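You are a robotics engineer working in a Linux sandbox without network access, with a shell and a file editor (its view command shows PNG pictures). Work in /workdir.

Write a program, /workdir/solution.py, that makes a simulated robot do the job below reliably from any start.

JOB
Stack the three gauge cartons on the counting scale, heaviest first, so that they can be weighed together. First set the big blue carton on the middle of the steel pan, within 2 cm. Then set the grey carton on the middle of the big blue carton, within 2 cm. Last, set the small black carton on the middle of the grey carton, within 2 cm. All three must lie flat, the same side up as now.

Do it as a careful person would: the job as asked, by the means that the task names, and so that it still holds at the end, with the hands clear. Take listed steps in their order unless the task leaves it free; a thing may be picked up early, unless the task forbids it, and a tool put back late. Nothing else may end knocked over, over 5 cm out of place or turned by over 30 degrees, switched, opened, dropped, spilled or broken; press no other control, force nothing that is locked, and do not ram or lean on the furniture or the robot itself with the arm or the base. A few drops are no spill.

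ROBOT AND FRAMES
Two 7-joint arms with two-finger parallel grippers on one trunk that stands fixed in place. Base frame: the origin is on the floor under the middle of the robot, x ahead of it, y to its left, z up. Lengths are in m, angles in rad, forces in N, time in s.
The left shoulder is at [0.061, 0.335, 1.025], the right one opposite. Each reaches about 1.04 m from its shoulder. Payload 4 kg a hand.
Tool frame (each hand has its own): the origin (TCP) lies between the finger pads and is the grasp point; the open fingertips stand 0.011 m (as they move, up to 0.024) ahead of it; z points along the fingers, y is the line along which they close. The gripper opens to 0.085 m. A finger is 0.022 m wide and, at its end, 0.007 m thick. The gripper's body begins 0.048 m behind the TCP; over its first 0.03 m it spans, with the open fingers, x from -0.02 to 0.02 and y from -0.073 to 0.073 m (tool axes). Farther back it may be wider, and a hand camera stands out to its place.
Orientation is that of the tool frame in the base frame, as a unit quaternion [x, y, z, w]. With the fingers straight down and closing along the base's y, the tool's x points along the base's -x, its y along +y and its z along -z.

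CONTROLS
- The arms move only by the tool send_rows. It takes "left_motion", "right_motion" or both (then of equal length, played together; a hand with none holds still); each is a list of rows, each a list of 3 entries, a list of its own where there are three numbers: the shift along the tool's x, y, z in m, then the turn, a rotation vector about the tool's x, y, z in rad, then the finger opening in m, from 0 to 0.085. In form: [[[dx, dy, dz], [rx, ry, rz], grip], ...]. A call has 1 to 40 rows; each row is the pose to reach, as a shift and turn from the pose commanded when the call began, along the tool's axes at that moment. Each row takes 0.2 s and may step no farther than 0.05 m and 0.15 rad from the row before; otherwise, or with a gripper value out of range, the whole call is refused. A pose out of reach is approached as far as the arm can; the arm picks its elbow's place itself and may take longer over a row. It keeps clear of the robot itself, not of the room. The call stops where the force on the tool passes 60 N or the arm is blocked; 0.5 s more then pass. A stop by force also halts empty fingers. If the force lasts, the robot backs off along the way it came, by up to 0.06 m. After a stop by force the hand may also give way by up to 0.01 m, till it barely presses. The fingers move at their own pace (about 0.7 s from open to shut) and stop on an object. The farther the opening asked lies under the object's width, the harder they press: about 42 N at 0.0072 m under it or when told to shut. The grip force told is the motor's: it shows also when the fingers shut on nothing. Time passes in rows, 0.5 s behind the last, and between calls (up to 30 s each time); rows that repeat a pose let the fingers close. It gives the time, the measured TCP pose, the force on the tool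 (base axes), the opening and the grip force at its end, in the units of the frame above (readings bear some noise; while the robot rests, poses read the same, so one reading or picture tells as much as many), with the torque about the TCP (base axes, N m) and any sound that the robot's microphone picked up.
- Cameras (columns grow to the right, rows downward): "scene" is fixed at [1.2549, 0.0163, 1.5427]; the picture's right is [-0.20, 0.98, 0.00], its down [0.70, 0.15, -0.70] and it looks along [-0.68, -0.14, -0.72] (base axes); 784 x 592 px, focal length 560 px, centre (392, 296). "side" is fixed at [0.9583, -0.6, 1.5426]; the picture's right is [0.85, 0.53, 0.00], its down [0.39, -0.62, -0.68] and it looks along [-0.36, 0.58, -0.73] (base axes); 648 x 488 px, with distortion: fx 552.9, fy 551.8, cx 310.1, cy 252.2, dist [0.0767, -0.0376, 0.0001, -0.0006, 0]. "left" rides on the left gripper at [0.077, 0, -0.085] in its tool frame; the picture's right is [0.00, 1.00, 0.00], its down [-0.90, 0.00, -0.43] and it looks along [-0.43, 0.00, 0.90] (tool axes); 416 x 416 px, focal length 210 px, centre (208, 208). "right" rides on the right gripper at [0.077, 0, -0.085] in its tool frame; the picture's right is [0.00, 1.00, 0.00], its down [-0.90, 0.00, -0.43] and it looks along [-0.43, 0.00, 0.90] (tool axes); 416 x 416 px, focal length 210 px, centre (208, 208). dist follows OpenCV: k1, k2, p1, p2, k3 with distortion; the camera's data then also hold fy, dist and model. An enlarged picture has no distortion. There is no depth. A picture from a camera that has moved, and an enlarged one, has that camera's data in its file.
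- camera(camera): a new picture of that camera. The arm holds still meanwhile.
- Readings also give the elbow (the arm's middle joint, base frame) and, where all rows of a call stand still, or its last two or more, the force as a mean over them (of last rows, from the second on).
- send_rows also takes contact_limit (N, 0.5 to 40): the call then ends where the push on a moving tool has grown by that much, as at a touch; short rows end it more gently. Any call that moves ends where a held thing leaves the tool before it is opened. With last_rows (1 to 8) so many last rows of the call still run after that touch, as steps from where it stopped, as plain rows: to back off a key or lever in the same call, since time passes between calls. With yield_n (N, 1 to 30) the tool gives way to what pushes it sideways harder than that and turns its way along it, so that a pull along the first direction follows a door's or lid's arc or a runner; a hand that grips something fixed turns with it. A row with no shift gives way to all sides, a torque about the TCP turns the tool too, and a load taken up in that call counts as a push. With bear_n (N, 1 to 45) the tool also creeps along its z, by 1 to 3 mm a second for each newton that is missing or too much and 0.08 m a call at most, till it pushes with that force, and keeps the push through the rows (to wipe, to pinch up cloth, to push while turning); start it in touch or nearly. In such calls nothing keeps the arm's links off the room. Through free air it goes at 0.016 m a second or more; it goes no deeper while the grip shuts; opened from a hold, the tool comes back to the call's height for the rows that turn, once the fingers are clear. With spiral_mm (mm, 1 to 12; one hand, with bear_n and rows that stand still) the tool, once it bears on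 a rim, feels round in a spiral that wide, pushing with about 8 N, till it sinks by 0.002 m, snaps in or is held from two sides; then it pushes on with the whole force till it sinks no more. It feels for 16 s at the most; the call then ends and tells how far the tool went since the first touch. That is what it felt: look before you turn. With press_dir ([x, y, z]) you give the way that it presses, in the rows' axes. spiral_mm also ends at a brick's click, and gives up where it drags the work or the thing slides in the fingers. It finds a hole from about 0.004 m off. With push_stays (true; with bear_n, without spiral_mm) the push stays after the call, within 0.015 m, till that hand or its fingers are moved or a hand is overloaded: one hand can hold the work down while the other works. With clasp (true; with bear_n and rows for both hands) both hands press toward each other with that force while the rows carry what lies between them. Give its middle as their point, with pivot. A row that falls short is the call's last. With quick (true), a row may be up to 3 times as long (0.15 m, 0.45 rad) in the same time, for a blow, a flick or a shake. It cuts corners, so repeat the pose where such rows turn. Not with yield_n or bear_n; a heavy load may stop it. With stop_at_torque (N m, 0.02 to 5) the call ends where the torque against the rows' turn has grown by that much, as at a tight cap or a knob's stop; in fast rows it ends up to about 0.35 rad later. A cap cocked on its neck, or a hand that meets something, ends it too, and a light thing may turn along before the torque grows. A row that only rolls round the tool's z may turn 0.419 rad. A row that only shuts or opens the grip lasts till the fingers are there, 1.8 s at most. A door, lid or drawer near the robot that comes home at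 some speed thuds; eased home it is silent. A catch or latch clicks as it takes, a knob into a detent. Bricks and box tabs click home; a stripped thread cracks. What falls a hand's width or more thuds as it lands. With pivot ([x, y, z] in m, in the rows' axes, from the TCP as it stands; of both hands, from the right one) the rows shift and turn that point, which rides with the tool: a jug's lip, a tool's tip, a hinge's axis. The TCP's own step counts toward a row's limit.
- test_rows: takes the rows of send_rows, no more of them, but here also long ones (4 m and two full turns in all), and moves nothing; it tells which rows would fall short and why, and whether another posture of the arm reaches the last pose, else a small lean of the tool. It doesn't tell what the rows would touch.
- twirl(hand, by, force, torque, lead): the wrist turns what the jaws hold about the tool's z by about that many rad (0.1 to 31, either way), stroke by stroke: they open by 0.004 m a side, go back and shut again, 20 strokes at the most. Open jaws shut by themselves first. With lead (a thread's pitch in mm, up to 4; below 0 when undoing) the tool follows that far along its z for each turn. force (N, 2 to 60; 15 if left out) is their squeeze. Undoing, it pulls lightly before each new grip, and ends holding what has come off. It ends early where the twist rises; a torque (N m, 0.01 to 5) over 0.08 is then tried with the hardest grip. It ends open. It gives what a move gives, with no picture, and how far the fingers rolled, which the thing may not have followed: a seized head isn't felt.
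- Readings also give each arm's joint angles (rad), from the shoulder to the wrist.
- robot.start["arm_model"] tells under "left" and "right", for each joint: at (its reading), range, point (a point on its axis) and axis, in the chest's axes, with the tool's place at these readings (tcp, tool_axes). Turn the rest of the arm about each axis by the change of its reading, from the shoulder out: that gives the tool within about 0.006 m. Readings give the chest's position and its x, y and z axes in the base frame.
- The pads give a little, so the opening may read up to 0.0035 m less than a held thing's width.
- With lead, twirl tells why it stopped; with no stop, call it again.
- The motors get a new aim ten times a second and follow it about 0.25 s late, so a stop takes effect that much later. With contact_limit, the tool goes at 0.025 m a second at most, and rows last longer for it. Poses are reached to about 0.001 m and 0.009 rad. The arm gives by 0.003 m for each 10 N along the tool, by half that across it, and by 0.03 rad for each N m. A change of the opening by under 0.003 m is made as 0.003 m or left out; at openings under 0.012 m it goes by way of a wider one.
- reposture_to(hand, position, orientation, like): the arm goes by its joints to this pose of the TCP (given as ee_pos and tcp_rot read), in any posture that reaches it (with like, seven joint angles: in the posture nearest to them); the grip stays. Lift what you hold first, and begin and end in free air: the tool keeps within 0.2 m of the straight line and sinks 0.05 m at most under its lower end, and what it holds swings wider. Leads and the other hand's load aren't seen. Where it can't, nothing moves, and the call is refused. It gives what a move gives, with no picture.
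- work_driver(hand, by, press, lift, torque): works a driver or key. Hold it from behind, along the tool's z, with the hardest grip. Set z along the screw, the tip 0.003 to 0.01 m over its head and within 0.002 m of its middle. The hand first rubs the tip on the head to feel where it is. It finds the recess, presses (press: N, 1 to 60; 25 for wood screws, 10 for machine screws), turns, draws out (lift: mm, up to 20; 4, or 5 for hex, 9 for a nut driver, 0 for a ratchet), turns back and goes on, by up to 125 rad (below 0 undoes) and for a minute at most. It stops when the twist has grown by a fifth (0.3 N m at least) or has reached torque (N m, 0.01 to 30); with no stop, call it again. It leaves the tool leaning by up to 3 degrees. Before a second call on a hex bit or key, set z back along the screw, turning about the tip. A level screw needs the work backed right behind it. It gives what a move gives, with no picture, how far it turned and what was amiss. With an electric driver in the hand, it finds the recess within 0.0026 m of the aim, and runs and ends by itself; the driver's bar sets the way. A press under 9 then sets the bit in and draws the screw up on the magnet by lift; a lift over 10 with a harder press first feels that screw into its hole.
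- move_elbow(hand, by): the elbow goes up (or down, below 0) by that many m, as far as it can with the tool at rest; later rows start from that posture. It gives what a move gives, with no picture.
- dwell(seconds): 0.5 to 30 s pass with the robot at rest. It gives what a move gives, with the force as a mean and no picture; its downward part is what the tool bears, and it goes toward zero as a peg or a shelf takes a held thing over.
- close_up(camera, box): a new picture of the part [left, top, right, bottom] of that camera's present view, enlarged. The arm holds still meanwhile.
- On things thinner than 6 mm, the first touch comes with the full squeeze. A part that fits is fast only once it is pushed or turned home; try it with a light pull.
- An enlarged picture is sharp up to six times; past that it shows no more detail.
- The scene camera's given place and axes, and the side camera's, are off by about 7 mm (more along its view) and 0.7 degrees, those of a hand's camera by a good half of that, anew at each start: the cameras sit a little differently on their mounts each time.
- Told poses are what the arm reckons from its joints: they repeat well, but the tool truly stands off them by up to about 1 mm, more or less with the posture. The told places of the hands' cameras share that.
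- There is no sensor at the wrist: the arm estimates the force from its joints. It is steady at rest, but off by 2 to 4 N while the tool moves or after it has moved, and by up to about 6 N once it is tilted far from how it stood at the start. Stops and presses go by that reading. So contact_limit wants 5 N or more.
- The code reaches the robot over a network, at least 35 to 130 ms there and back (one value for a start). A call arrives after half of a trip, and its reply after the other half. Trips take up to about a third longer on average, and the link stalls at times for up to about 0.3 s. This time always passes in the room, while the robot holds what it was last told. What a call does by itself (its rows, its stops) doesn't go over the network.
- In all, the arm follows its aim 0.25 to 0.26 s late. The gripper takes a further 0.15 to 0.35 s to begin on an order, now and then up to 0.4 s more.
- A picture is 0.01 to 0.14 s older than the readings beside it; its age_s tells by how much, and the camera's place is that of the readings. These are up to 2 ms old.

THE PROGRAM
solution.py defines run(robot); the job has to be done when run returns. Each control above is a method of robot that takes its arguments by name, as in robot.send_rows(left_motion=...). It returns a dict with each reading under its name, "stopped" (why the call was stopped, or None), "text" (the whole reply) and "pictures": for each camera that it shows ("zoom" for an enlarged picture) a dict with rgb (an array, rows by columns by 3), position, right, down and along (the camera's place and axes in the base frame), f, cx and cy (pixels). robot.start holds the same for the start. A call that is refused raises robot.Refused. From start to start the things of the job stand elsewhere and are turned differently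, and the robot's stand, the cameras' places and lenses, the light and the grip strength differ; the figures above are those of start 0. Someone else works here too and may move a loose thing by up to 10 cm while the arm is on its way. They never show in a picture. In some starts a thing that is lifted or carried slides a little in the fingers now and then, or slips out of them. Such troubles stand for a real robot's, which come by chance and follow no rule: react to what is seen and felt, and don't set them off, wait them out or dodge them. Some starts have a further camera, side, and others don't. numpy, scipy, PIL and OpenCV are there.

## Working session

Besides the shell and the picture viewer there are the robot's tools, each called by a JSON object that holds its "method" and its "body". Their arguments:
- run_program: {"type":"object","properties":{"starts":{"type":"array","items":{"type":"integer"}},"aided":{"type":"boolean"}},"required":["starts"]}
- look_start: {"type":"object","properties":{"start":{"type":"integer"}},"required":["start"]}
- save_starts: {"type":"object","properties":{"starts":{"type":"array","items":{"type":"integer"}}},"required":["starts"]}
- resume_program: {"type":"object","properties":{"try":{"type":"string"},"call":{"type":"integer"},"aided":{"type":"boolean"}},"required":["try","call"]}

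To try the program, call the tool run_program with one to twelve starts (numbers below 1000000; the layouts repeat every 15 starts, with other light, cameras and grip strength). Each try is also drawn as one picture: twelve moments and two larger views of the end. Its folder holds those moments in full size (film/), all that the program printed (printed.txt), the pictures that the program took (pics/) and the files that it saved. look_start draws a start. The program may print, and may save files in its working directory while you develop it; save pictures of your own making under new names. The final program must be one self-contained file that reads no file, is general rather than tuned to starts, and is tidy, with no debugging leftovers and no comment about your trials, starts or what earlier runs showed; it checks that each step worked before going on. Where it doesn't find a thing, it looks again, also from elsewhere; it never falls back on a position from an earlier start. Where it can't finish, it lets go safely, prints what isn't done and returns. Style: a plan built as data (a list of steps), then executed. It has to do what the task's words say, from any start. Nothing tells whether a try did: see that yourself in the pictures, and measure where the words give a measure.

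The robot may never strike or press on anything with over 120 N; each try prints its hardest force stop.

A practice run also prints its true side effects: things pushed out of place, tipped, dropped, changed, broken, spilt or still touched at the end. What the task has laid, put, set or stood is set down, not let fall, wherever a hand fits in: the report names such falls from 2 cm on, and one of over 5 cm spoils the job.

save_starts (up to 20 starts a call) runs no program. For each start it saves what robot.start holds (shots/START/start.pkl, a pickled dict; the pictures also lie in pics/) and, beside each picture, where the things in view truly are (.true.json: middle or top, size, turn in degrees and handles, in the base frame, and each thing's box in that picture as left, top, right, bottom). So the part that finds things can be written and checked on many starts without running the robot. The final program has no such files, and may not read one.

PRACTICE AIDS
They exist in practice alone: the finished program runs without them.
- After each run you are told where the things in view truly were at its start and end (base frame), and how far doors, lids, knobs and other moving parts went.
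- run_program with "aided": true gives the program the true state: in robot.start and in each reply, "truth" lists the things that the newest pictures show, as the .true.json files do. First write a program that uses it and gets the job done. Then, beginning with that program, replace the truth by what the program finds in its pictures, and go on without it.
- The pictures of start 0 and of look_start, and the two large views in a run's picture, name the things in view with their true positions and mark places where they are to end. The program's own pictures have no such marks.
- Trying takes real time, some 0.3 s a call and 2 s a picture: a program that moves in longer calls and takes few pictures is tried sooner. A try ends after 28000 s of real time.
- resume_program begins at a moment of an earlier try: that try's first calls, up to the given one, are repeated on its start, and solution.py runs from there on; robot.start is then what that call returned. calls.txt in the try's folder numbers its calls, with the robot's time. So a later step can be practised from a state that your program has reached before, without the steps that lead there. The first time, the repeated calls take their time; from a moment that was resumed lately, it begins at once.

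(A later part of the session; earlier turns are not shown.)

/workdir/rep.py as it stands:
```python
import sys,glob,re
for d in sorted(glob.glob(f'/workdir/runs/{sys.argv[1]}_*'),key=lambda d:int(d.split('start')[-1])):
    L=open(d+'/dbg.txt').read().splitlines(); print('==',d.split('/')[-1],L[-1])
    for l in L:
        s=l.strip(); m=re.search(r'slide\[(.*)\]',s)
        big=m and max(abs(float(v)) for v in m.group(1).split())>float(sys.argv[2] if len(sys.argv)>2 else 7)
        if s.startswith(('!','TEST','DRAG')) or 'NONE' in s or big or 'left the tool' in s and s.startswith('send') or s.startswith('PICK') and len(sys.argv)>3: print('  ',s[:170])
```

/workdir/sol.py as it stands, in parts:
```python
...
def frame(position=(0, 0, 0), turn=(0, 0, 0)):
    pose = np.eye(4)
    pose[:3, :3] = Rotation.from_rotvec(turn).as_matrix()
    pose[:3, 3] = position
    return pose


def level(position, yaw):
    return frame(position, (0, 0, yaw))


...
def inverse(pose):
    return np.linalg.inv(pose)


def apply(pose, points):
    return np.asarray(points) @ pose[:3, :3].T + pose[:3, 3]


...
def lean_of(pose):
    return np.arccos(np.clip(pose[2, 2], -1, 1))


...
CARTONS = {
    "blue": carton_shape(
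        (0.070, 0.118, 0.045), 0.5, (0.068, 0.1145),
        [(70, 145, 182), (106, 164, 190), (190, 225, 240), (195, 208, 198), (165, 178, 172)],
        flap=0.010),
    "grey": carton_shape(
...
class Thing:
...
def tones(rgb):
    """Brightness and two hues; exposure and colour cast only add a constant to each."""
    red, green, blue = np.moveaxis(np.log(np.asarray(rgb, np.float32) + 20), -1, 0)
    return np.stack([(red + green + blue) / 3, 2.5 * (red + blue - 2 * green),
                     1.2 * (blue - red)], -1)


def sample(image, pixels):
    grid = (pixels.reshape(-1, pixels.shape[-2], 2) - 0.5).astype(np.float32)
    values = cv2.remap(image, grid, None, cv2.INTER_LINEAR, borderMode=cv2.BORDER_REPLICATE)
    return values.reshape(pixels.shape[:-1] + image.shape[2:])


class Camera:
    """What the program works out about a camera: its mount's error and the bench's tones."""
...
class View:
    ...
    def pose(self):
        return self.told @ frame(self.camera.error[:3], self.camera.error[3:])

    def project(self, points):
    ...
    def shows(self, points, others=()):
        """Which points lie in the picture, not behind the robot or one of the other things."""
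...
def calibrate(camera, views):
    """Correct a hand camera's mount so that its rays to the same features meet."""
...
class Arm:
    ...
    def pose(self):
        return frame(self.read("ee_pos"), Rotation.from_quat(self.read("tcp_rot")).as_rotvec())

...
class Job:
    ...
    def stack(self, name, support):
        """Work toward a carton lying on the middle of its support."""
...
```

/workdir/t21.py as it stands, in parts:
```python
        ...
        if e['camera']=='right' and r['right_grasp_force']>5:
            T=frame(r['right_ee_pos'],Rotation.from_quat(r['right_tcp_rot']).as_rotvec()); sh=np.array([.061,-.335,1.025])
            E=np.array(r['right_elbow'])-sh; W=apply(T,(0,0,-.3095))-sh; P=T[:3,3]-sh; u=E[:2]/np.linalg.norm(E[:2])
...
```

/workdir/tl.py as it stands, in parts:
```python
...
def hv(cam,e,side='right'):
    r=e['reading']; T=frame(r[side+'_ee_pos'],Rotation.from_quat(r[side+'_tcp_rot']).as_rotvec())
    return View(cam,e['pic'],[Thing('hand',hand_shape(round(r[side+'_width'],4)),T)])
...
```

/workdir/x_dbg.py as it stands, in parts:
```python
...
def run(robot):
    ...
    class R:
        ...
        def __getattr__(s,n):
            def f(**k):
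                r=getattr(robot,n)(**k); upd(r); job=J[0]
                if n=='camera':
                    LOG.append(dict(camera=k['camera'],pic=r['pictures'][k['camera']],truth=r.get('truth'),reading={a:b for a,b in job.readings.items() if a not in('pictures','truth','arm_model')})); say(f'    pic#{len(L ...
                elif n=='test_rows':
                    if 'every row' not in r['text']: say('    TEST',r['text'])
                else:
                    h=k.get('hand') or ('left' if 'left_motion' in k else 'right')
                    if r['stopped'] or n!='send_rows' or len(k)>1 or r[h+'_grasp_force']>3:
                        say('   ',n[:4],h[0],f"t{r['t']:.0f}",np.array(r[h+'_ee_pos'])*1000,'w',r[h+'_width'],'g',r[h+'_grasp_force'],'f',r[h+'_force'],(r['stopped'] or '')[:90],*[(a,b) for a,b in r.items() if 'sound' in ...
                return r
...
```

```bash
cd /workdir; python rep.py 010 9 x; grep -v "pic#" runs/010_start13/dbg.txt | cut -c1-170 | sed -n 8,60p
```

```text
== 010_start4 END cpu 47.144308879
   measure black [56.9 34.4] NONE
   PICK blue left tilt48 [ 0.  -1.1 -5.9] w2.11 open0.085 out[0. 0. 0.] goal[883.2  63.6 933.1] cpu27
   measure blue [-0.2 17.9] NONE
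   !pick: the blue carton is no longer where it was
   measure blue [15.4 23.9] NONE
   PICK blue right tilt32 [ 0.  -2.2 10.7] w2.17 open0.085 out[0. 0. 0.] goal[561.2 -80.8 845.1] cpu32
   PICK blue left tilt48 [ 0.  -1.1 -5.9] w2.11 open0.085 out[0. 0. 0.] goal[883.2  63.6 933.1] cpu34
   PICK grey right tilt48 [ 0.  -4.6 -2.7] w2.72 open0.065 out[0. 0. 0.] goal[881.7  63.5 967. ] cpu37
   PICK black right tilt8 [  0.  -23.7   7.6] w1.78 open0.064 out[0. 0. 0.] goal[557.7 -48.9 818.1] cpu42
   PICK black right tilt52 [ 0.  -7.2  6.8] w2.64 open0.064 out[0. 0. 0.] goal[880.2  62.8 985.1] cpu44
   measure_held black [49.6 53.8] NONE
   measure_held black [49.6 44. ] NONE
== 010_start5 END cpu 40.184484939
   DRAG blue [-71.4 -54.8   0. ] cpu30
   measure blue [43.  67.4] NONE
   PICK blue right tilt68 [ 0.  -4.4  7.3] w1.95 open0.085 out[0. 0. 0.] goal[885.7  63.5 933.8] cpu31
   PICK grey right tilt48 [ 0.  -4.6 -2.7] w3.06 open0.065 out[0. 0. 0.] goal[884.5  61.7 967.8] cpu34
   PICK black right tilt48 [ 0.  -7.5  7.4] w2.66 open0.064 out[-17.8 -17.6   0. ] goal[883.6  61.1 985.8] cpu38
== 010_start6 END cpu 40.339660699
   measure black [57.1 25. ] NONE
   PICK blue left tilt-44 [ 0.   1.5 -5.6] w2.57 open0.085 out[0. 0. 0.] goal[848.5  99.1 932. ] cpu26
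   PICK grey right tilt44 [ 0.  -4.7 -2.2] w2.83 open0.065 out[0. 0. 0.] goal[847.2  98.6 966. ] cpu32
   measure grey [64.  21.7] NONE
   !pick: the grey carton is no longer where it was
   measure grey [17.6 20. ] NONE
   PICK grey right tilt44 [ 0.  -4.7 -2.2] w3.08 open0.065 out[0. 0. 0.] goal[847.2  98.6 966. ] cpu33
   PICK black right tilt48 [ 0.  -7.5  7.4] w2.66 open0.064 out[0. 0. 0.] goal[848.5 100.2 983.9] cpu37
== 010_start7 END cpu 43.06466223
   PICK blue left tilt52 [ 0.  -2.5 -1.3] w1.73 open0.085 out[0. 0. 0.] goal[919.3  98.2 933.3] cpu27
   PICK grey left tilt48 [ 0.  -4.6 -2.7] w2.68 open0.065 out[0. 0. 0.] goal[917.2  98.8 967.2] cpu32
   measure grey [57.3  0. ] NONE
   !pick: the grey carton is no longer where it was
   measure grey [18.3 16.7] NONE
   PICK grey left tilt44 [ 0.  -4.7 -2.2] w3.08 open0.065 out[0. 0. 0.] goal[917.2  98.8 967.2] cpu34
   PICK black right tilt40 [ 0.  -6.4 14.4] w1.95 open0.064 out[0. 0. 0.] goal[594.5 -16.2 818.2] cpu38
   PICK black left tilt44 [ 0.  -7.1  7.9] w2.43 open0.064 out[0. 0. 0.] goal[916.4  98.7 985.3] cpu39
== 010_start9 END cpu 47.989834077000005
   PICK blue left tilt-44 [ 0.   1.5 -5.6] w2.57 open0.085 out[0. 0. 0.] goal[848.   98.2 933.4] cpu26
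   PICK grey right tilt44 [ 0.  -6.9 13.8] w2.19 open0.065 out[0. 0. 0.] goal[846.9  97.2 967.4] cpu31
   PICK black right tilt48 [  0.  -19.5   7.4] w2.24 open0.064 out[0. 0. 0.] goal[845.5  97.7 985.4] cpu37
   measure_held black [64.3 96.9] [ 797.9  -64.5 1013.9] yaw-60 err[ 0.9  2.2 -4.7] tilt 8/7 slide[ -0.1   2.1 -10.8  -7.5  -0.    0.5]
   PICK black right tilt60 [ 0.  -6.9  5.2] w2.61 open0.064 out[0. 0. 0.] goal[846.   94.1 985.4] cpu42
   measure_held black [60.3 84.6] [ 845.   102.4 1014.6] yaw-61 err[ -0.7   3.6 -10.9] tilt 0/7 slide[ -3.7   5.2 -11.2   7.1   0.2  -0.3]
== 010_start10 END cpu 38.289270951000006
   measure black [51.3 43.8] NONE
   PICK blue left tilt44 [ 0.  -1.5 -5.6] w2.74 open0.085 out[0. 0. 0.] goal[848.4 168.5 933.7] cpu25
   PICK grey left tilt48 [ 0.  -4.6 -2.7] w3.06 open0.065 out[0. 0. 0.] goal[847.3 168.  967.6] cpu31
   PICK black right tilt52 [ 0.  -7.2  6.8] w2.39 open0.064 out[0. 0. 0.] goal[846.2 166.9 985.7] cpu35
== 010_start13 END cpu 41.270283522
   measure black [55.4 43.8] NONE
   PICK blue left tilt44 [ 0.  -1.5 -5.6] w2.55 open0.085 out[0. 0. 0.] goal[848.6  98.8 932.9] cpu26
   send l t122 [546.7  11.7 873.6] w 0.0646 g 0.0 f [-1.3, -1.9, -0.7] stopped in row 5 (left hand): the held thing left the tool; the commanded pose is now the
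   !move: the left arm did not arrive (stopped in row 5 (left hand): the held thing left the tool; the commanded pose is now the measured one)
   !pick: the left arm did not arrive (stopped in row 5 (left hand): the held thing left the tool; the commanded pose is now the measured one)
   PICK blue left tilt44 [ 0.  -1.5 -5.6] w2.80 open0.085 out[0. 0. 0.] goal[848.6  98.8 932.9] cpu30
   PICK grey left tilt48 [ 0.  -4.6 -2.7] w2.88 open0.065 out[-12.    0.1   0. ] goal[846.1  97.2 966.8] cpu32
   send l t172 [628.1 -76.4 939.1] w 0.0448 g 0.2 f [-1.4, -0.3, 0.8] stopped in row 5 (left hand): the held thing left the tool; the commanded pose is now the
   !move: the left arm did not arrive (stopped in row 5 (left hand): the held thing left the tool; the commanded pose is now the measured one)
   !pick: the left arm did not arrive (stopped in row 5 (left hand): the held thing left the tool; the commanded pose is now the measured one)
   PICK grey left tilt48 [ 0.  -4.6 -2.7] w3.06 open0.065 out[0. 0. 0.] goal[846.1  97.2 966.8] cpu33
   PICK black right tilt44 [ 0.  -7.1  7.9] w2.43 open0.064 out[0. 0. 0.] goal[843.6  96.7 984.8] cpu38
== 010_start14 END cpu 37.860181336000004
   PICK blue right tilt12 [ 0.  -1.4  9.3] w2.28 open0.085 out[0. 0. 0.] goal[563.  -81.4 844.6] cpu27
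   PICK blue right tilt64 [ 0.  -3.6  5.1] w2.28 open0.085 out[0. 0. 0.] goal[884.7  63.5 932.6] cpu29
   PICK grey right tilt48 [ 0.  -4.6 -2.7] w3.06 open0.065 out[0. 0. 0.] goal[882.5  61.  966.6] cpu32
   PICK black right tilt48 [ 0.  -7.5  7.4] w2.66 open0.064 out[0. 0. 0.] goal[882.1  60.6 984.6] cpu35
  measure black [87.4 87.5] [ 683.8 -229.   817.9] yaw-46 err[ 1.9  0.6 -0.1] tilt 0/0
  inspect True [848.6  98.8 887.9] [-0.8 -1.2  4.  -0.2  1.4 -3.9]
FIND blue cpu25
  measure blue [79.3 97.8] [549.1  12.4 844.9] yaw-45 err[1.9 1.3 0.4] tilt 0/0
  measure grey [78.4 96.2] [644.  -72.7 833.9] yaw-46 err[-0.3  0.2 -0.1] tilt 0/0
PICK blue left tilt44 [ 0.  -1.5 -5.6] w2.55 open0.085 out[0. 0. 0.] goal[848.6  98.8 932.9] cpu26
PARK right cpu26
    repo r t73 [ 296.9 -450.  1149.7] w 0.0851 g 0.1 f [2.8, -1.2, 0.1] 
  reposture True [-0.7 -0.2 -0.1  1.7 -0.1  1.5  0.6]
    repo l t85 [ 641.4   81.2 1169.4] w 0.0851 g 0.1 f [-0.6, -2.7, -2.5] 
  reposture True [-0.4  0.6 -1.4  1.3  0.9  1.  -0.5]
    repo l t113 [ 547.8   12.  1157.8] w 0.0851 g 0.1 f [-1.3, -1.2, 0.4] 
  reposture True [ 0.7  0.7 -0.6  0.8  1.1  1.9 -1.7]
  measure blue [ 75.9 100. ] [547.9  13.1 844.9] yaw-45 err[0.6 1.  0.4] tilt 0/0
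    send l t119 [547.   11.8 839.4] w 0.0851 g 0.1 f [-0.9, -1.2, 0.8] 
  feel_down 0.1
  measure blue [ 74.5 100. ] [547.7  13.1 844.8] yaw-45 err[0.4 0.8 0.3] tilt 0/0
    send l t121 [546.7  11.9 839.5] w 0.0694 g 14.8 f [-0.2, -1.7, 0.8] 
    send l t122 [546.7  11.7 873.6] w 0.0646 g 0.0 f [-1.3, -1.9, -0.7] stopped in row 5 (left hand): the held thing left the tool; the commanded pose is now the 
  !move: the left arm did not arrive (stopped in row 5 (left hand): the held thing left the tool; the commanded pose is now the measured one)
  !pick: the left arm did not arrive (stopped in row 5 (left hand): the held thing left the tool; the commanded pose is now the measured one)
RECOVER  cpu29
FIND blue cpu29
  measure blue [82.9 95.7] [548.3  13.6 844.9] yaw-46 err[-0.3  0.9  0.4] tilt 0/0
  measure grey [77.8 96.2] [642.3 -71.7 833.9] yaw-46 err[-2.2 -0.3 -0.1] tilt 0/0
PICK blue left tilt44 [ 0.  -1.5 -5.6] w2.80 open0.085 out[0. 0. 0.] goal[848.6  98.8 932.9] cpu30
    repo l t132 [ 547.5   12.7 1157.8] w 0.0848 g 0.0 f [0.6, -0.8, -0.4] 
  reposture True [ 0.8  0.7 -0.4  0.8  1.   1.9 -1.7]
  measure blue [ 75.9 100. ] [548.6  14.  844.9] yaw-46 err[-0.3  1.4  0.4] tilt 0/0
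    send l t138 [547.5  12.8 838.9] w 0.0848 g 0.0 f [-1.4, -1.0, -1.3] 
  feel_down -0.4
  measure blue [ 74.4 100. ] [548.5  13.9 844.8] yaw-45 err[-0.3  1.2  0.3] tilt 0/0
    send l t140 [547.4  12.8 839.2] w 0.0694 g 15.3 f [-2.2, -2.3, -1.3] 
    send l t141 [547.8  13.8 872.5] w 0.0694 g 14.8 f [-0.6, -2.2, -4.8] 
    send l t143 [547.9  13.6 952.6] w 0.0694 g 14.6 f [-1.6, -2.5, -2.0] 
PUT_DOWN [848.6  98.8 932.9] cpu30
    send l t146 [847.6  98.4 951.9] w 0.0694 g 14.7 f [-0.2, -2.0, -5.3] 
  measure_held blue [ 75.3 100. ] [849.2  99.6 954.7] yaw-60 err[-0.2  1.5 -2.9] tilt 0/2 slide[-0.2  0.4 -2.8  1.8  0.1 -0.1]
    send l t148 [847.2  97.3 939. ] w 0.0694 g 14.9 f [-1.6, -2.6, -4.6] 
    send l t151 [846.3  97.4 931.6] w 0.0694 g 15.0 f [0.1, -1.1, -0.9] stopped in row 10 (left hand): the force on the tool changed by as much as was asked; the 
    send l t153 [846.2  97.  931.4] w 0.0694 g 14.9 f [-0.4, -1.6, 0.4] stopped in row 6 (left hand): the force on the tool changed by as much as was asked; the c
  feel_down 12.1
FIND blue cpu31
  measure blue [ 80.7 100. ] [846.1  97.2 932.8] yaw-60 err[-0.3 -0.2  0.3] tilt 0/0
FIND grey cpu32
  measure grey [ 75.6 100. ] [642.8 -73.2 833.9] yaw-45 err[-0.7 -1.  -0.1] tilt 0/0
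  measure black [ 89.2 100. ] [ 681.  -227.5  817.9] yaw-45 err[-1.  -0.3 -0.1] tilt 0/0
PICK grey left tilt48 [ 0.  -4.6 -2.7] w2.88 open0.065 out[-12.    0.1   0. ] goal[846.1  97.2 966.8] cpu32
  measure grey [ 77.6 100. ] [643.6 -72.8 833.9] yaw-45 err[-0.4 -0.1 -0.1] tilt 0/0
    send l t167 [640.3 -76.  829.7] w 0.0653 g 0.1 f [-1.5, -1.1, -0.1] 
  feel_down -1.5
  measure grey [ 77.3 100. ] [643.2 -72.6 833.9] yaw-45 err[-0.8 -0.3 -0.1] tilt 0/0
    send l t169 [640.4 -76.2 830.6] w 0.0499 g 14.7 f [-0.4, -1.6, 0.0] 
```

View /workdir/runs/010_start13/film.png

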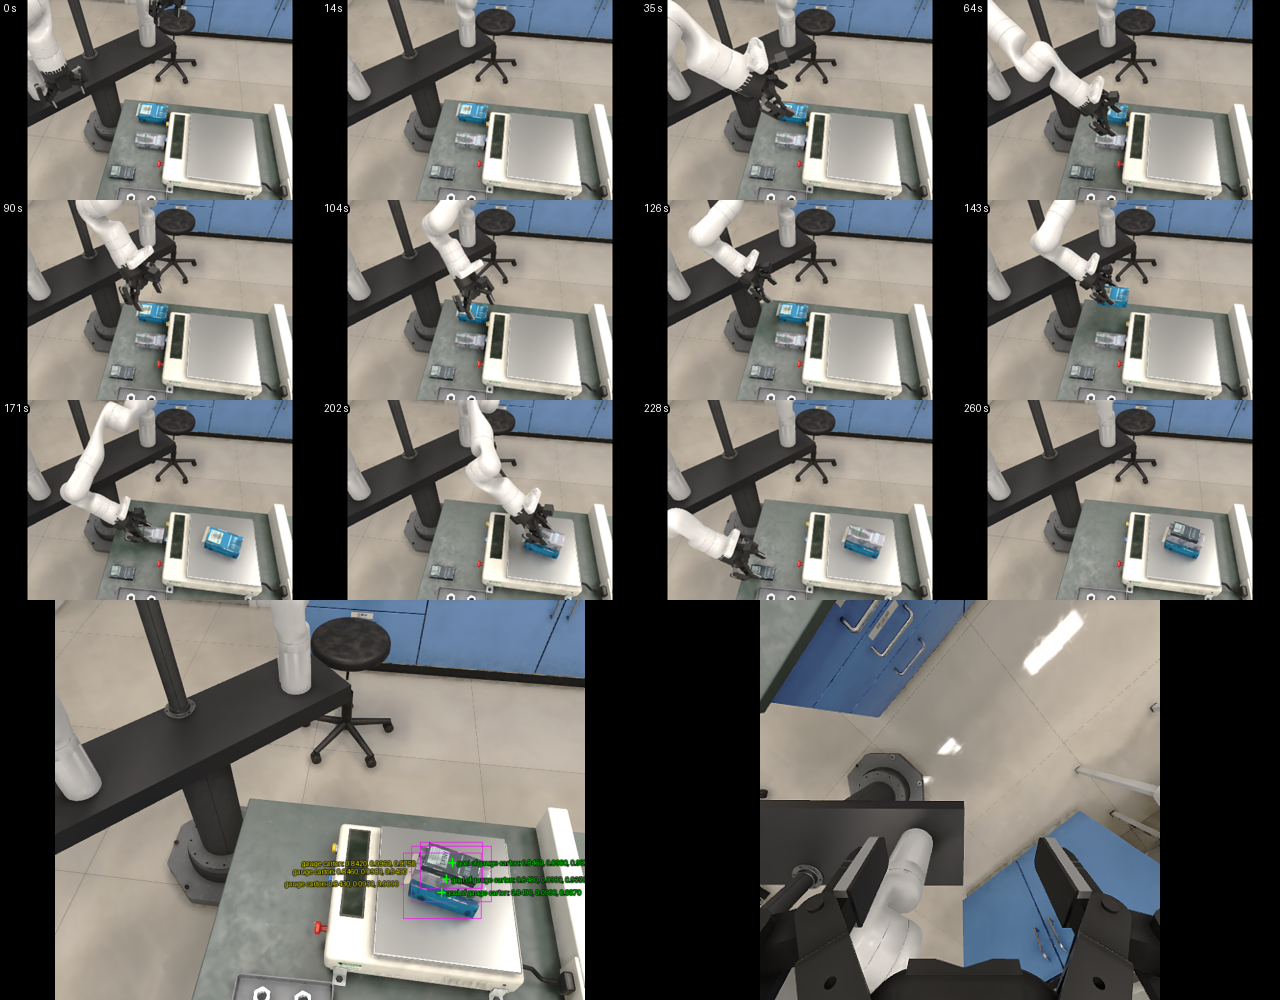

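```bash
cd /workdir; cat runs/010_start9/dbg.txt | cut -c1-170 | awk '/PICK black/{p=1} p' | head -60
```

```text
PICK black right tilt48 [  0.  -19.5   7.4] w2.24 open0.064 out[0. 0. 0.] goal[845.5  97.7 985.4] cpu37
    pic#33 right
  measure black [80.7 96.9] [ 743.8 -216.   818.4] yaw-45 err[-0.2 -0.1  0.4] tilt 0/0
    send r t202 [ 730.2 -229.5  825.8] w 0.0645 g 0.1 f [0.3, 0.8, 2.3] 
  feel_down -0.0
    pic#34 right
  measure black [71.4 96.9] [ 743.8 -216.4  818.3] yaw-45 err[ 0.2 -0.4  0.3] tilt 0/0
    send r t203 [ 730.1 -229.7  826.1] w 0.0489 g 16.7 f [0.1, 0.6, 2.3] 
    send r t205 [ 730.  -229.6  859.6] w 0.0489 g 17.4 f [0.4, 0.3, 0.8] 
    send r t207 [ 730.1 -230.4 1018.1] w 0.0483 g 17.2 f [-0.3, 0.1, 1.0] 
    send r t210 [ 779.3  -74.9 1032.5] w 0.0483 g 16.9 f [0.5, 0.4, 1.1] 
    pic#35 right
  measure_held black [64.3 96.9] [ 797.9  -64.5 1013.9] yaw-60 err[ 0.9  2.2 -4.7] tilt 8/7 slide[ -0.1   2.1 -10.8  -7.5  -0.    0.5]
  measure grey [83.1 93.3] [846.   94.1 967.4] yaw-61 err[ 3.4 -1.9  1.4] tilt 0/0
PUT_DOWN [845.5  97.7 985.4] cpu38
    send r t214 [ 825.5   87.8 1024. ] w 0.0483 g 16.9 f [-0.4, -1.1, 0.9] 
    pic#36 right
  measure_held black [72.6 96.9] [ 844.9   98.8 1005.3] yaw-60 err[ 0.3  1.2 -3.5] tilt 8/8 slide[-0.4  0.2 -4.4 -8.3 -0.1  0.3]
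    send r t217 [ 824.8   85.9 1025. ] w 0.0483 g 17.1 f [-0.3, -0.7, 1.1] 
    pic#37 right
  measure_held black [ 73.4 100. ] [ 845.1   98.  1008. ] yaw-60 err[-0.3  1.3 -3. ] tilt 4/1 slide[-0.9  0.2 -3.1 -1.1 -0.   0.6]
    send r t220 [ 825.5   87.1 1011.2] w 0.0483 g 17.8 f [0.3, 0.4, 1.8] 
    send r t223 [ 824.3   87.1 1000.4] w 0.0483 g 17.6 f [0.0, 0.2, 4.6] stopped in row 14 (right hand): the force on the tool changed by as much as was asked; the
    send r t225 [ 824.2   87.  1000.1] w 0.0483 g 17.5 f [-0.1, 0.0, 5.2] stopped in row 7 (right hand): the force on the tool changed by as much as was asked; the 
  feel_down 8.7
FIND black cpu41
    pic#38 right
  measure black [ 87.7 100. ] [840.3  97.7 991.3] yaw-59 err[-1.1 -4.7  6.8] tilt 0/8
FIND black cpu41
    pic#39 right
  measure black [ 87.6 100. ] [839.3  96.9 993.8] yaw-59 err[-0.6 -6.6  9. ] tilt 0/9
PICK black right tilt60 [ 0.  -6.9  5.2] w2.61 open0.064 out[0. 0. 0.] goal[846.   94.1 985.4] cpu42
    pic#40 right
  measure black [72.7 96.2] [842.6  98.6 985.4] yaw-59 err[-0.8 -0.   1.4] tilt 0/0
    send r t239 [836.3  95.9 990.2] w 0.0639 g 0.0 f [-0.6, 0.0, 2.0] 
  feel_down -0.3
    pic#41 right
  measure black [ 67.8 100. ] [842.8  96.9 985.3] yaw-61 err[ 0.8 -0.7  1.3] tilt 0/0
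    send r t241 [836.3  95.7 990.2] w 0.0483 g 17.7 f [-1.3, -0.4, 1.7] 
    send r t242 [ 836.1   95.4 1024.1] w 0.0483 g 17.4 f [1.5, 0.9, -0.6] 
    send r t243 [ 835.9   95.5 1023.5] w 0.0483 g 17.7 f [1.5, 0.9, -0.7] 
    send r t244 [ 835.8   95.5 1030.7] w 0.0483 g 17.4 f [0.5, 0.8, 0.5] 
    pic#42 right
  measure_held black [60.3 84.6] [ 845.   102.4 1014.6] yaw-61 err[ -0.7   3.6 -10.9] tilt 0/7 slide[ -3.7   5.2 -11.2   7.1   0.2  -0.3]
    pic#43 scene
    pic#44 side
  measure grey [75.4 95. ] [842.7  98.8 967.4] yaw-60 err[-2.4 -2.5  1.4] tilt 0/0
PUT_DOWN [846.   94.1 985.4] cpu46
    send r t250 [ 836.    91.2 1023.7] w 0.0483 g 17.9 f [0.2, 1.5, -0.1] 
    pic#45 right
  measure_held black [61.3 88.5] [ 844.2   97.1 1009.1] yaw-61 err[-0.3  3.9 -9. ] tilt 3/2 slide[-3.3 -0.8 -0.9  1.7 -0.   0.1]
    send r t253 [ 836.5   90.8 1011.4] w 0.0483 g 17.3 f [-0.3, 0.5, 1.5] 
    send r t256 [836.2  91.1 992.9] w 0.0483 g 17.3 f [-0.1, 1.1, 2.6] 
  feel_down 1.8
FIND black cpu47
    pic#46 right
  measure black [88.9 90.6] [840.5  95.2 985.4] yaw-58 err[-1.3  0.2  1.4] tilt 0/0
PARK right cpu48
    repo r t267 [ 299.5 -450.3 1149.6] w 0.0849 g 0.0 f [0.2, 0.9, 0.6] 
  reposture True [-0.7 -0.2 -0.1  1.7 -0.1  1.5  0.6]
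```

```bash
cd /workdir; cat > t24.py <<'EOF'
from tl import *
import glob
def truepose(T,k):
    t=T[k]; return level([*t['centre'][:2],t['centre'][2]+CARTONS[k].height/2],np.radians(t['yaw']))@frame((0,.004 if k=='blue' else 0,0))
def load(d):
    L=pickle.load(open(d+'/log.pkl','rb')); cams={}
    for side in('left','right'):
        E=[e for e in L if e['camera']==side]
        if len(E)<9: continue
        c=cams[side]=Camera(.003,.005); calibrate(c,[hv(c,e,side) for e in E[:9]])
    return L,cams
if __name__=='__main__':
    C={}
    for d in sorted(glob.glob('runs/00[67]_*')+glob.glob('runs/010_*')):
        L,cams=load(d); C[d]={k:c.error for k,c in cams.items()}; print(d,{k:v*1000 for k,v in C[d].items()})
    pickle.dump(C,open('cams.pkl','wb'))
    print(L[20]['truth'][0])
EOF
python t24.py; cat truth.py | head -30
```

```text
runs/006_start0 {'right': array([-0.3,  4.1,  6.5, -3. ,  4.4,  2.3])}
runs/007_start1 {'right': array([-2.4, -1.1, -2.2, -2.4,  5.3,  6.8])}
runs/007_start11 {'right': array([ 2. , -6.6, -1.2,  5.3, -0.4, 12.2])}
runs/007_start14 {'right': array([  1.4,  -2.6,   4.3,  -4.3,  -2.9, -14.4])}
runs/007_start2 {'right': array([-1.8,  1.9,  1.4,  4.3, -4.8, -5.7])}
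runs/007_start3 {'right': array([ 1.7,  3.9,  3. ,  3.8, -4.3,  0.8])}
runs/007_start5 {'right': array([ 3.7, -3.9, -3.4, -5.1,  2.6, -4.8])}
runs/007_start7 {'right': array([-1.1, -4.8, -1.9, -3.3, -8.2, -2. ])}
runs/007_start9 {'right': array([-2. ,  0.7,  3.1, -5.1,  1. , -2.2])}
runs/010_start10 {'left': array([ 0.5,  4.1, -5.8,  1.5,  2.7, -2.3]), 'right': array([ 4.8,  0.9, -0.7, -8.2, -7.6,  2.5])}
runs/010_start13 {'left': array([ 1.2,  2.1,  1.6, -0.4,  0. , -3. ]), 'right': array([-0.8, -1.2,  4. , -0.2,  1.4, -3.9])}
runs/010_start14 {'right': array([ 1.7, -1.4,  3.5, -0.4, -2. , -9.6])}
runs/010_start4 {'left': array([-2.3,  0.8,  2.8, -6.9, -0.3, -1.9]), 'right': array([-0.9,  3.9,  1.9, -2.6,  5.3,  3.4])}
runs/010_start5 {'right': array([ 4.7, -3. , -4.1, -3.6,  0.3, -6.2])}
runs/010_start6 {'left': array([-0.8,  1.4, -7.4, -0.4, -4.1, -4.9]), 'right': array([ 2.1, -6.1, -2.7,  2.8,  1.5,  3.7])}
runs/010_start7 {'left': array([-1. ,  0.4, -0.4, -9. ,  0.2, -1.9]), 'right': array([-1.5, -4.1, -1.5, -3. , -6.2,  2.4])}
runs/010_start9 {'left': array([-2.8,  0.9,  3.1,  0.9,  2.7, -3.1]), 'right': array([-1.5,  0.9,  3.3, -4.3,  0.2, -2.2])}
{'name': 'gauge carton', 'centre': [0.518, 0.023, 0.822], 'size': [0.07, 0.13, 0.045], 'yaw': -45.0, 'tilt': 0, 'foot_top_z': [0.8, 0.845]}
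import json,glob,pickle,numpy as np
def truth(s):
    out={}
    for f in sorted(glob.glob(f'/workdir/shots/{s}/pics/*.true.json')):
        for t in json.load(open(f))['things']:
            n=t['name']
            if n=='gauge carton':
                h=t['size'][2]
                n='blue' if h>0.04 else 'grey' if h>0.026 else 'black'
            elif n=='counting scale pan': n='pan'
            out.setdefault(n,t)
    return out
def start(s): return pickle.load(open(f'/workdir/shots/{s}/start.pkl','rb'))
```

```bash
cd /workdir; cat > t25.py <<'EOF'
from t24 import *
C=pickle.load(open('cams.pkl','rb'))
def toolof(e,side): r=e['reading']; return frame(r[side+'_ee_pos'],Rotation.from_quat(r[side+'_tcp_rot']).as_rotvec())
def slide(before, carton, after, moved):
    """carton: as seen in before; moved: where it would be in after without a slide"""
    x0,x1,y0,y1,_=carton.shape.patches[0]
    top=np.stack(np.meshgrid(np.arange(x0,x1,.002),np.arange(y0,y1,.002),[0]),-1).reshape(-1,3)*.95
    top=top[before.shows(apply(carton.pose,top))&after.shows(apply(moved,top))]
    def looks(view,poses,blur):
        grey=view.tones[...,0]; image=cv2.GaussianBlur(grey,(0,0),blur)-cv2.GaussianBlur(grey,(0,0),3*blur)
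        points=top@np.swapaxes(poses[:,:3,:3],1,2)+poses[:,None,:3,3]
        values=np.tanh(sample(image,view.project(points))/.05); values-=values.mean(1,keepdims=True)
        return values/(np.linalg.norm(values,axis=1,keepdims=True)+1e-9)
    best=np.eye(4)
    for blur,reach,xs in ((3,np.arange(-6,7),[0]),(2,np.arange(-2,3)/2,np.arange(-2,3)/2),(1.2,np.arange(-2,3)/5,np.arange(-2,3)/5)):
        steps=np.array([best@frame((.001*x,.004*y,.004*z),(.09*p,0,0)) for x,y,z,p in itertools.product(xs,reach,reach,reach)])
        like=looks(after,moved@steps,blur)@looks(before,carton.pose[None],blur)[0]
        best=steps[like.argmax()]
    return like.max(),best,len(top)
for d in C:
    L=pickle.load(open(d+'/log.pkl','rb')); ref=None
    for i,e in enumerate(L):
        side=e['camera']
        if side not in('left','right') or side not in C[d]: continue
        cam=Camera(.003,.005); cam.error=C[d][side]; T=tr(e['truth']); tool=toolof(e,side); r=e['reading']
        if r[side+'_grasp_force']<3:
            k=min([k for k in CARTONS if k in T],key=lambda k:np.linalg.norm(truepose(T,k)[:3,3]-tool[:3,3]),default=None)
            if k: ref=(hv(cam,e,side),Thing(k,CARTONS[k],truepose(T,k)),tool)
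        else:
            v0,c,t0=ref; moved=tool@inverse(t0)@c.pose; t1=time.time()
            like,step,n=slide(v0,c,hv(cam,e,side),moved); est=moved@step; t=T[c.name]
            mid=apply(est,(0,-.004*(c.name=='blue'),-c.shape.height/2)); mid0=apply(moved,(0,-.004*(c.name=='blue'),-c.shape.height/2))
            print(d[5:],i,f'{c.name:5s} like{like:.2f} n{n} slide',err(np.eye(4),step)[:4],'err',(mid-t['centre'])@est[:3,:3]*1000,'was',(mid0-t['centre'])@est[:3,:3]*1000,f"tilt {t['tilt']}/{np.degrees(lean_of(est)):.0f} {time.time()-t1:.1f}s")
EOF
python t25.py
```

```text
006_start0 14 blue  like0.92 n1344 slide [ 1.   0.  -4.8  1.5] err [-0.2  1.  -0.6] was [-1.2  0.5  4.3] tilt 2/2 0.5s
006_start0 15 blue  like0.93 n1344 slide [ 0.5  0.  -4.   2.6] err [-0.4  1.3 -0. ] was [-0.9  0.5  4.2] tilt 2/1 0.3s
006_start0 20 grey  like0.81 n1081 slide [ 0.2  0.  -5.2  2.1] err [-0.   1.2 -0.7] was [-0.2  0.7  4.5] tilt 2/2 0.3s
006_start0 21 grey  like0.78 n1081 slide [-0.2  0.  -6.   2.1] err [ 0.1  1.1 -1. ] was [0.3 0.7 5.1] tilt 1/1 0.3s
006_start0 22 grey  like0.77 n1081 slide [-0.5  0.1 -4.8  3.1] err [0.  1.3 0.1] was [0.5 0.5 4.9] tilt 1/2 0.2s
006_start0 31 black like0.91 n924 slide [-0.2  0.  -0.8  0. ] err [ 0.4  0.7 -0.5] was [0.6 0.7 0.3] tilt 0/0 0.3s
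006_start0 32 black like0.87 n924 slide [ 0.2  0.  -1.2 -1. ] err [ 0.7 -0.4  0.1] was [ 0.5 -0.3  1.3] tilt 0/1 0.3s
007_start1 14 blue  like0.93 n1696 slide [ 1.4  0.  -1.2 -1. ] err [-0.4 -0.  -1.4] was [-1.8  0.4 -0.3] tilt 0/1 0.6s
007_start1 15 blue  like0.94 n1696 slide [ 1.4  0.  -0.8  0. ] err [ 0.2  0.7 -1. ] was [-1.2  0.7 -0.2] tilt 0/0 0.4s
007_start1 21 grey  like0.90 n1118 slide [ 0.  -0.8 -2.6 -2.6] err [ 0.3 -1.5 -1.9] was [ 0.3 -0.   0.8] tilt 0/3 0.3s
007_start1 24 grey  like0.85 n1118 slide [ 0.2 -1.2 -3.6 -3.1] err [-0.5 -2.7 -3.8] was [-0.7 -0.7 -0. ] tilt 0/3 0.3s
007_start1 25 grey  like0.89 n1118 slide [-0.2 -0.8 -2.6 -1.5] err [ 0.  -0.8 -2.5] was [0.2 0.3 0.2] tilt 3/2 0.3s
007_start1 31 black like0.92 n924 slide [ 0.5 -1.1 -2.4 -0.5] err [ 0.2 -1.2 -2.2] was [-0.3 -0.   0.3] tilt 0/1 0.2s
007_start1 34 black like0.91 n924 slide [ 0.5 -0.8 -2.8 -1.5] err [-0.3 -1.  -1.7] was [-0.8 -0.   1.1] tilt 0/1 0.3s
007_start11 14 blue  like0.88 n1402 slide [ 1.2  0.  -0.8 -1. ] err [-0.7 -0.8 -0.6] was [-1.9 -0.4  0.2] tilt 1/1 0.4s
007_start11 19 grey  like0.85 n1104 slide [ 0.   0.3 -0.4 -1.5] err [ 0.4 -0.3 -0. ] was [ 0.4 -0.1  0.4] tilt 0/2 0.2s
007_start11 20 grey  like0.81 n1104 slide [-0.2  0.2 -1.2 -1.5] err [-0.2 -0.2 -0.7] was [-0.   0.   0.5] tilt 0/1 0.3s
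007_start11 25 black like0.87 n924 slide [ 1.4  0.  -1.2 -0.5] err [-0.4 -0.1 -1. ] was [-1.8 -0.   0.2] tilt 2/0 0.2s
007_start11 26 black like0.86 n924 slide [ 1.2  0.8 -0.4 -2.1] err [-0.1 -0.5  0.2] was [-1.3 -1.   0.6] tilt 2/2 0.2s
007_start14 14 blue  like0.93 n1498 slide [ 1.   1.  -0.3  3.1] err [ 0.1  1.7 -2.1] was [-0.9 -0.5 -1.5] tilt 0/3 0.3s
007_start14 19 grey  like0.88 n1081 slide [0. 0. 0. 0.] err [ 0.5  0.7 -0.6] was [ 0.5  0.7 -0.6] tilt 0/0 0.2s
007_start14 20 grey  like0.83 n1081 slide [0.  0.8 0.  0.5] err [ 0.5  0.6 -0.8] was [ 0.5 -0.4 -0.8] tilt 0/0 0.2s
007_start14 25 black like0.87 n902 slide [ 1.4 -0.4 -0.   4.1] err [-0.4  0.5 -0. ] was [-1.8  0.3 -0. ] tilt 0/4 0.2s
007_start14 26 black like0.83 n902 slide [ 1.4 -0.3 -0.4  5.2] err [-0.1  0.4  0. ] was [-1.5 -0.1  0.5] tilt 4/1 0.2s
007_start2 14 blue  like0.96 n1376 slide [ 1.  0. -2. -1.] err [-0.2  0.8 -1.4] was [-1.2  1.2  0.5] tilt 0/1 0.3s
007_start2 19 grey  like0.92 n1058 slide [-0.2  0.   0.  -1.5] err [ 0.4 -0.9 -0.4] was [ 0.6 -0.4 -0.4] tilt 0/2 0.2s
007_start2 20 grey  like0.89 n1058 slide [-0.5  0.  -1.2 -1.5] err [ 0.1 -0.  -0.9] was [0.6 0.3 0.3] tilt 0/2 0.2s
007_start2 25 black like0.95 n825 slide [ 0.5 -0.8 -1.6 -2.1] err [ 0.  -1.6 -1.2] was [-0.5 -0.5  0.4] tilt 0/2 0.2s
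007_start2 26 black like0.94 n834 slide [ 0.8 -1.1 -2.5 -3.1] err [-0.  -1.8 -2.4] was [-0.8 -0.4  0.2] tilt 5/2 0.2s
007_start2 30 black like0.87 n902 slide [-0.7  0.  -1.2  0. ] err [-0.3 -0.  -1.1] was [ 0.4 -0.   0.1] tilt 0/0 0.2s
007_start2 31 black like0.87 n902 slide [-0.2  0.   0.   0.5] err [-0.8  0.3  0.2] was [-0.6  0.2  0.2] tilt 0/1 0.3s
007_start3 14 blue  like0.96 n1344 slide [ 0.2 -0.  -1.2  0.5] err [ 0.5  0.4 -0.8] was [0.3 0.2 0.5] tilt 2/1 0.4s
007_start3 22 grey  like0.87 n1058 slide [-1.2  0.1 -0.8  3.1] err [-0.2  1.  -1.5] was [ 1.   0.  -0.7] tilt 0/3 0.2s
007_start3 23 grey  like0.93 n1058 slide [-0.8  1.4 -0.2 -1. ] err [ 0.6  0.5 -0.7] was [ 1.4 -0.5 -0.5] tilt 4/5 0.2s
007_start3 27 grey  like0.84 n1038 slide [-1.   0.3 -5.1  5.7] err [-0.   2.1 -1.9] was [1.  0.6 3.3] tilt 3/6 0.2s
007_start3 28 grey  like0.77 n1038 slide [-1.   0.4 -5.9  8.3] err [-0.2  2.2 -1.7] was [0.8 0.2 4.4] tilt 1/5 0.2s
007_start3 33 black like0.84 n880 slide [-1.2  0.   0.  -0.5] err [ 0.2 -0.  -0.1] was [ 1.4  0.  -0.1] tilt 0/1 0.2s
007_start3 34 black like0.83 n880 slide [-1.4  0.   0.  -0.5] err [0.5 0.2 0.1] was [1.9 0.3 0.1] tilt 0/1 0.2s
007_start9 14 blue  like0.80 n1358 slide [-1.  -1.2 -8.   2.1] err [ 0.6 -0.5  0.1] was [1.6 0.2 8.2] tilt 4/2 0.3s
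010_start10 23 blue  like0.94 n1278 slide [ 0.3  0.9 -1.6  0.5] err [-0.1 -0.4 -1.2] was [-0.4 -1.4  0.4] tilt 0/0 0.3s
010_start10 28 grey  like0.80 n1012 slide [ 0.2  0.8 -3.9  5.7] err [ 0.1  1.9 -4.2] was [-0.1 -0.2 -0.2] tilt 0/5 0.2s
010_start10 29 grey  like0.82 n1012 slide [ 0.3 -0.2 -1.2  2.6] err [-0.   0.5 -2.2] was [-0.3  0.  -1. ] tilt 0/3 0.2s
010_start10 34 black like0.89 n858 slide [ 1.   0.4 -2.   3.1] err [ 0.9  0.2 -2.1] was [-0.1 -0.6 -0.1] tilt 0/3 0.2s
010_start10 35 black like0.89 n858 slide [ 0.7  0.4 -2.   3.1] err [ 1.3  0.4 -2.2] was [ 0.6 -0.4 -0.2] tilt 0/3 0.2s
010_start13 26 blue  like0.96 n1344 slide [ 0.   0.  -0.8  1. ] err [ 0.3 -0.4 -0.9] was [ 0.3 -0.8  0. ] tilt 0/1 0.3s
010_start13 34 grey  like0.82 n1058 slide [-1.4 -0.3 -2.8  3.1] err [ 0.2  1.  -2.2] was [1.6 0.5 0.6] tilt 0/3 0.2s
010_start13 35 grey  like0.80 n1058 slide [-1.4 -1.  -5.2  2.1] err [ 0.7 -0.2 -1.6] was [2.1 0.3 3.6] tilt 2/2 0.2s
010_start13 36 grey  like0.77 n1058 slide [-1.4 -0.4 -5.2  3.1] err [ 0.9  0.3 -1.5] was [2.3 0.1 3.7] tilt 1/2 0.3s
010_start13 41 black like0.91 n924 slide [ 0.7  0.  -4.   0. ] err [-1.2 -0.4 -0.5] was [-1.9 -0.4  3.5] tilt 2/0 0.2s
010_start13 42 black like0.88 n924 slide [ 0.2  0.  -4.   0. ] err [-0.7  0.4 -0.8] was [-0.9  0.4  3.2] tilt 2/0 0.2s
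010_start14 14 blue  like0.81 n1760 slide [ 1.4 -3.1 -6.5 -4.1] err [ 0.3 -3.9 -6.7] was [-1.1  0.3 -0.3] tilt 0/4 0.4s
010_start14 18 blue  like0.88 n1419 slide [ 1.4  2.9 -4.5  4.1] err [-0.3  3.4 -5.2] was [-1.7 -0.8 -0.1] tilt 0/4 0.3s
010_start14 23 grey  like0.88 n1081 slide [-0.2  0.  -0.8  1. ] err [-0.1  0.9 -1.3] was [ 0.1  0.6 -0.5] tilt 0/1 0.2s
010_start14 24 grey  like0.83 n1081 slide [ 0.   0.6 -1.2  0.5] err [ 0.7  0.8 -2.1] was [ 0.7  0.1 -0.9] tilt 0/1 0.2s
010_start14 29 black like0.89 n902 slide [-0.5  0.1 -0.4  1.5] err [-0.6  0.3 -0.2] was [-0.1  0.   0.2] tilt 0/2 0.2s
010_start14 30 black like0.86 n902 slide [-0.3  0.1 -0.4  2.6] err [-0.1 -0.2 -1.1] was [ 0.2 -0.7 -0.6] tilt 0/3 0.2s
010_start4 26 blue  like0.96 n1472 slide [ 1.   0.  -1.2  0. ] err [ 0.8 -0.5 -1.2] was [-0.2 -0.5 -0. ] tilt 0/0 0.4s
010_start4 30 blue  like0.94 n1347 slide [ 1.2  0.  -2.   1. ] err [-0.1  0.3 -1.7] was [-1.3 -0.1  0.4] tilt 0/1 0.3s
010_start4 35 grey  like0.87 n1058 slide [-0.2 -0.1 -3.2  5.7] err [ 0.   1.8 -2.7] was [0.2 0.6 0.6] tilt 0/6 0.2s
010_start4 36 grey  like0.74 n1058 slide [-0.7  0.  -4.   8.3] err [ 0.   2.5 -2.7] was [0.7 0.6 1.4] tilt 1/8 0.2s
010_start4 41 black like0.88 n924 slide [ 0.  -0.7  0.4  0.5] err [0.6 0.3 0.4] was [0.6 1.  0. ] tilt 0/1 0.2s
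010_start4 45 black like0.88 n858 slide [-0.3  0.  -0.8  2.1] err [-0.3  0.1 -0.6] was [-0.  -0.2  0.2] tilt 0/2 0.2s
010_start4 46 black like0.89 n858 slide [-0.2  0.  -0.8  2.1] err [-0.7  0.1 -1.1] was [-0.5 -0.2 -0.3] tilt 0/2 0.2s
010_start5 15 blue  like0.88 n1376 slide [ 1.4  2.1 -4.5  3.6] err [-1.2  2.5 -5.1] was [-2.6 -0.8 -0.2] tilt 1/4 0.3s
010_start5 20 grey  like0.74 n1058 slide [ 1.   0.7 -2.3  3.1] err [-0.3  1.2 -1.9] was [-1.3 -0.3  0.5] tilt 0/3 0.2s
010_start5 21 grey  like0.66 n1058 slide [ 1.2 -0.1 -2.4  5.2] err [-0.7  1.1 -1.9] was [-1.9 -0.1  0.5] tilt 0/5 0.3s
010_start5 26 black like0.82 n880 slide [ 1.4 -0.1 -1.2  3.1] err [ 0.2  0.5 -0.5] was [-1.2  0.1  0.7] tilt 0/3 0.2s
010_start5 27 black like0.76 n880 slide [ 1.2 -0.5 -2.4  5.2] err [-0.1  0.  -2.1] was [-1.3 -0.1  0.3] tilt 0/5 0.2s
010_start6 23 blue  like0.93 n1352 slide [ 0.4 -0.8  0.  -0.5] err [ 1.1 -0.4 -1.1] was [ 0.7  0.6 -1.2] tilt 0/1 0.3s
010_start6 31 grey  like0.87 n1104 slide [-1.   0.  -0.8 -1. ] err [ 0.7  0.3 -1. ] was [ 1.7  0.6 -0.2] tilt 0/1 0.2s
010_start6 32 grey  like0.78 n1104 slide [-1.  -0.2  0.4  3.1] err [ 0.2  1.3 -0.7] was [ 1.2  0.6 -1. ] tilt 0/3 0.2s
010_start6 37 black like0.89 n902 slide [ 0.  -0.   0.8  2.6] err [ 0.2 -0.9  0.4] was [ 0.2 -1.3 -0.4] tilt 0/3 0.2s
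010_start6 38 black like0.87 n902 slide [-0.2 -0.   0.8  2.6] err [ 0.1 -0.1 -0.3] was [ 0.3 -0.6 -1.1] tilt 0/2 0.2s
010_start7 23 blue  like0.96 n1376 slide [-0.3  0.  -0.8  1. ] err [-0.1  0.4 -0.5] was [ 0.2 -0.   0.4] tilt 0/1 0.3s
010_start7 31 grey  like0.73 n1058 slide [-0.8 -0.2  0.4  8.3] err [-0.6  2.5 -0.9] was [ 0.2  0.2 -1.1] tilt 0/8 0.3s
010_start7 32 grey  like0.66 n1058 slide [-0.8 -0.4  1.1 10.8] err [-0.5  3.3  0. ] was [ 0.3  0.2 -0.9] tilt 0/11 0.2s
010_start7 37 black like0.91 n924 slide [ 1.   0.  -1.2  1. ] err [-0.5  0.6 -0.7] was [-1.5  0.4  0.5] tilt 0/1 0.2s
010_start7 41 black like0.93 n924 slide [-0.5  0.  -0.8  0.5] err [ 0.  -0.4 -1. ] was [ 0.5 -0.5 -0.2] tilt 4/4 0.2s
010_start7 42 black like0.94 n924 slide [-0.2  0.   0.   0.5] err [ 0.1  0.6 -0.9] was [ 0.3  0.5 -0.9] tilt 4/4 0.2s
010_start9 23 blue  like0.86 n1408 slide [-0.8  0.   0.   1.5] err [0.7 0.6 0.1] was [ 1.5 -0.   0.2] tilt 0/1 0.3s
010_start9 28 grey  like0.62 n1173 slide [-0.2 -1.4  4.6 13.4] err [0.1 4.6 3.6] was [ 0.3  1.  -0.8] tilt 0/13 0.2s
010_start9 29 grey  like0.47 n1173 slide [ 0.3 -2.   2.8 26.8] err [0.1 9.4 3.9] was [-0.2  2.2  2.3] tilt 0/27 0.2s
010_start9 30 grey  like0.47 n1173 slide [ 0.5 -1.9  4.6 27.8] err [ 0.6 10.6  4.7] was [0.1 2.3 1.7] tilt 0/28 0.2s
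010_start9 35 black like0.87 n924 slide [ 0.   1.3 -7.5 -6.2] err [ 1.   1.3 -1.6] was [1.  0.2 5.8] tilt 8/6 0.2s
010_start9 36 black like0.75 n924 slide [  0.1   2.4 -14.2  -4.6] err [ 0.6  2.7 -5.7] was [ 0.5 -0.2  8.4] tilt 8/1 0.2s
010_start9 37 black like0.75 n924 slide [ -0.4   2.5 -14.2  -6.2] err [ 0.1  2.5 -5. ] was [ 0.5 -0.5  9. ] tilt 4/2 0.2s
010_start9 42 black like0.75 n870 slide [-1.4  1.6 -2.6  3.6] err [ 0.9  1.1 -3.2] was [ 2.3 -0.8 -0.5] tilt 0/3 0.2s
010_start9 45 black like0.80 n866 slide [-1.4  1.5 -2.6  4.1] err [ 1.   1.9 -3.5] was [ 2.4 -0.1 -0.8] tilt 3/1 0.2s
```

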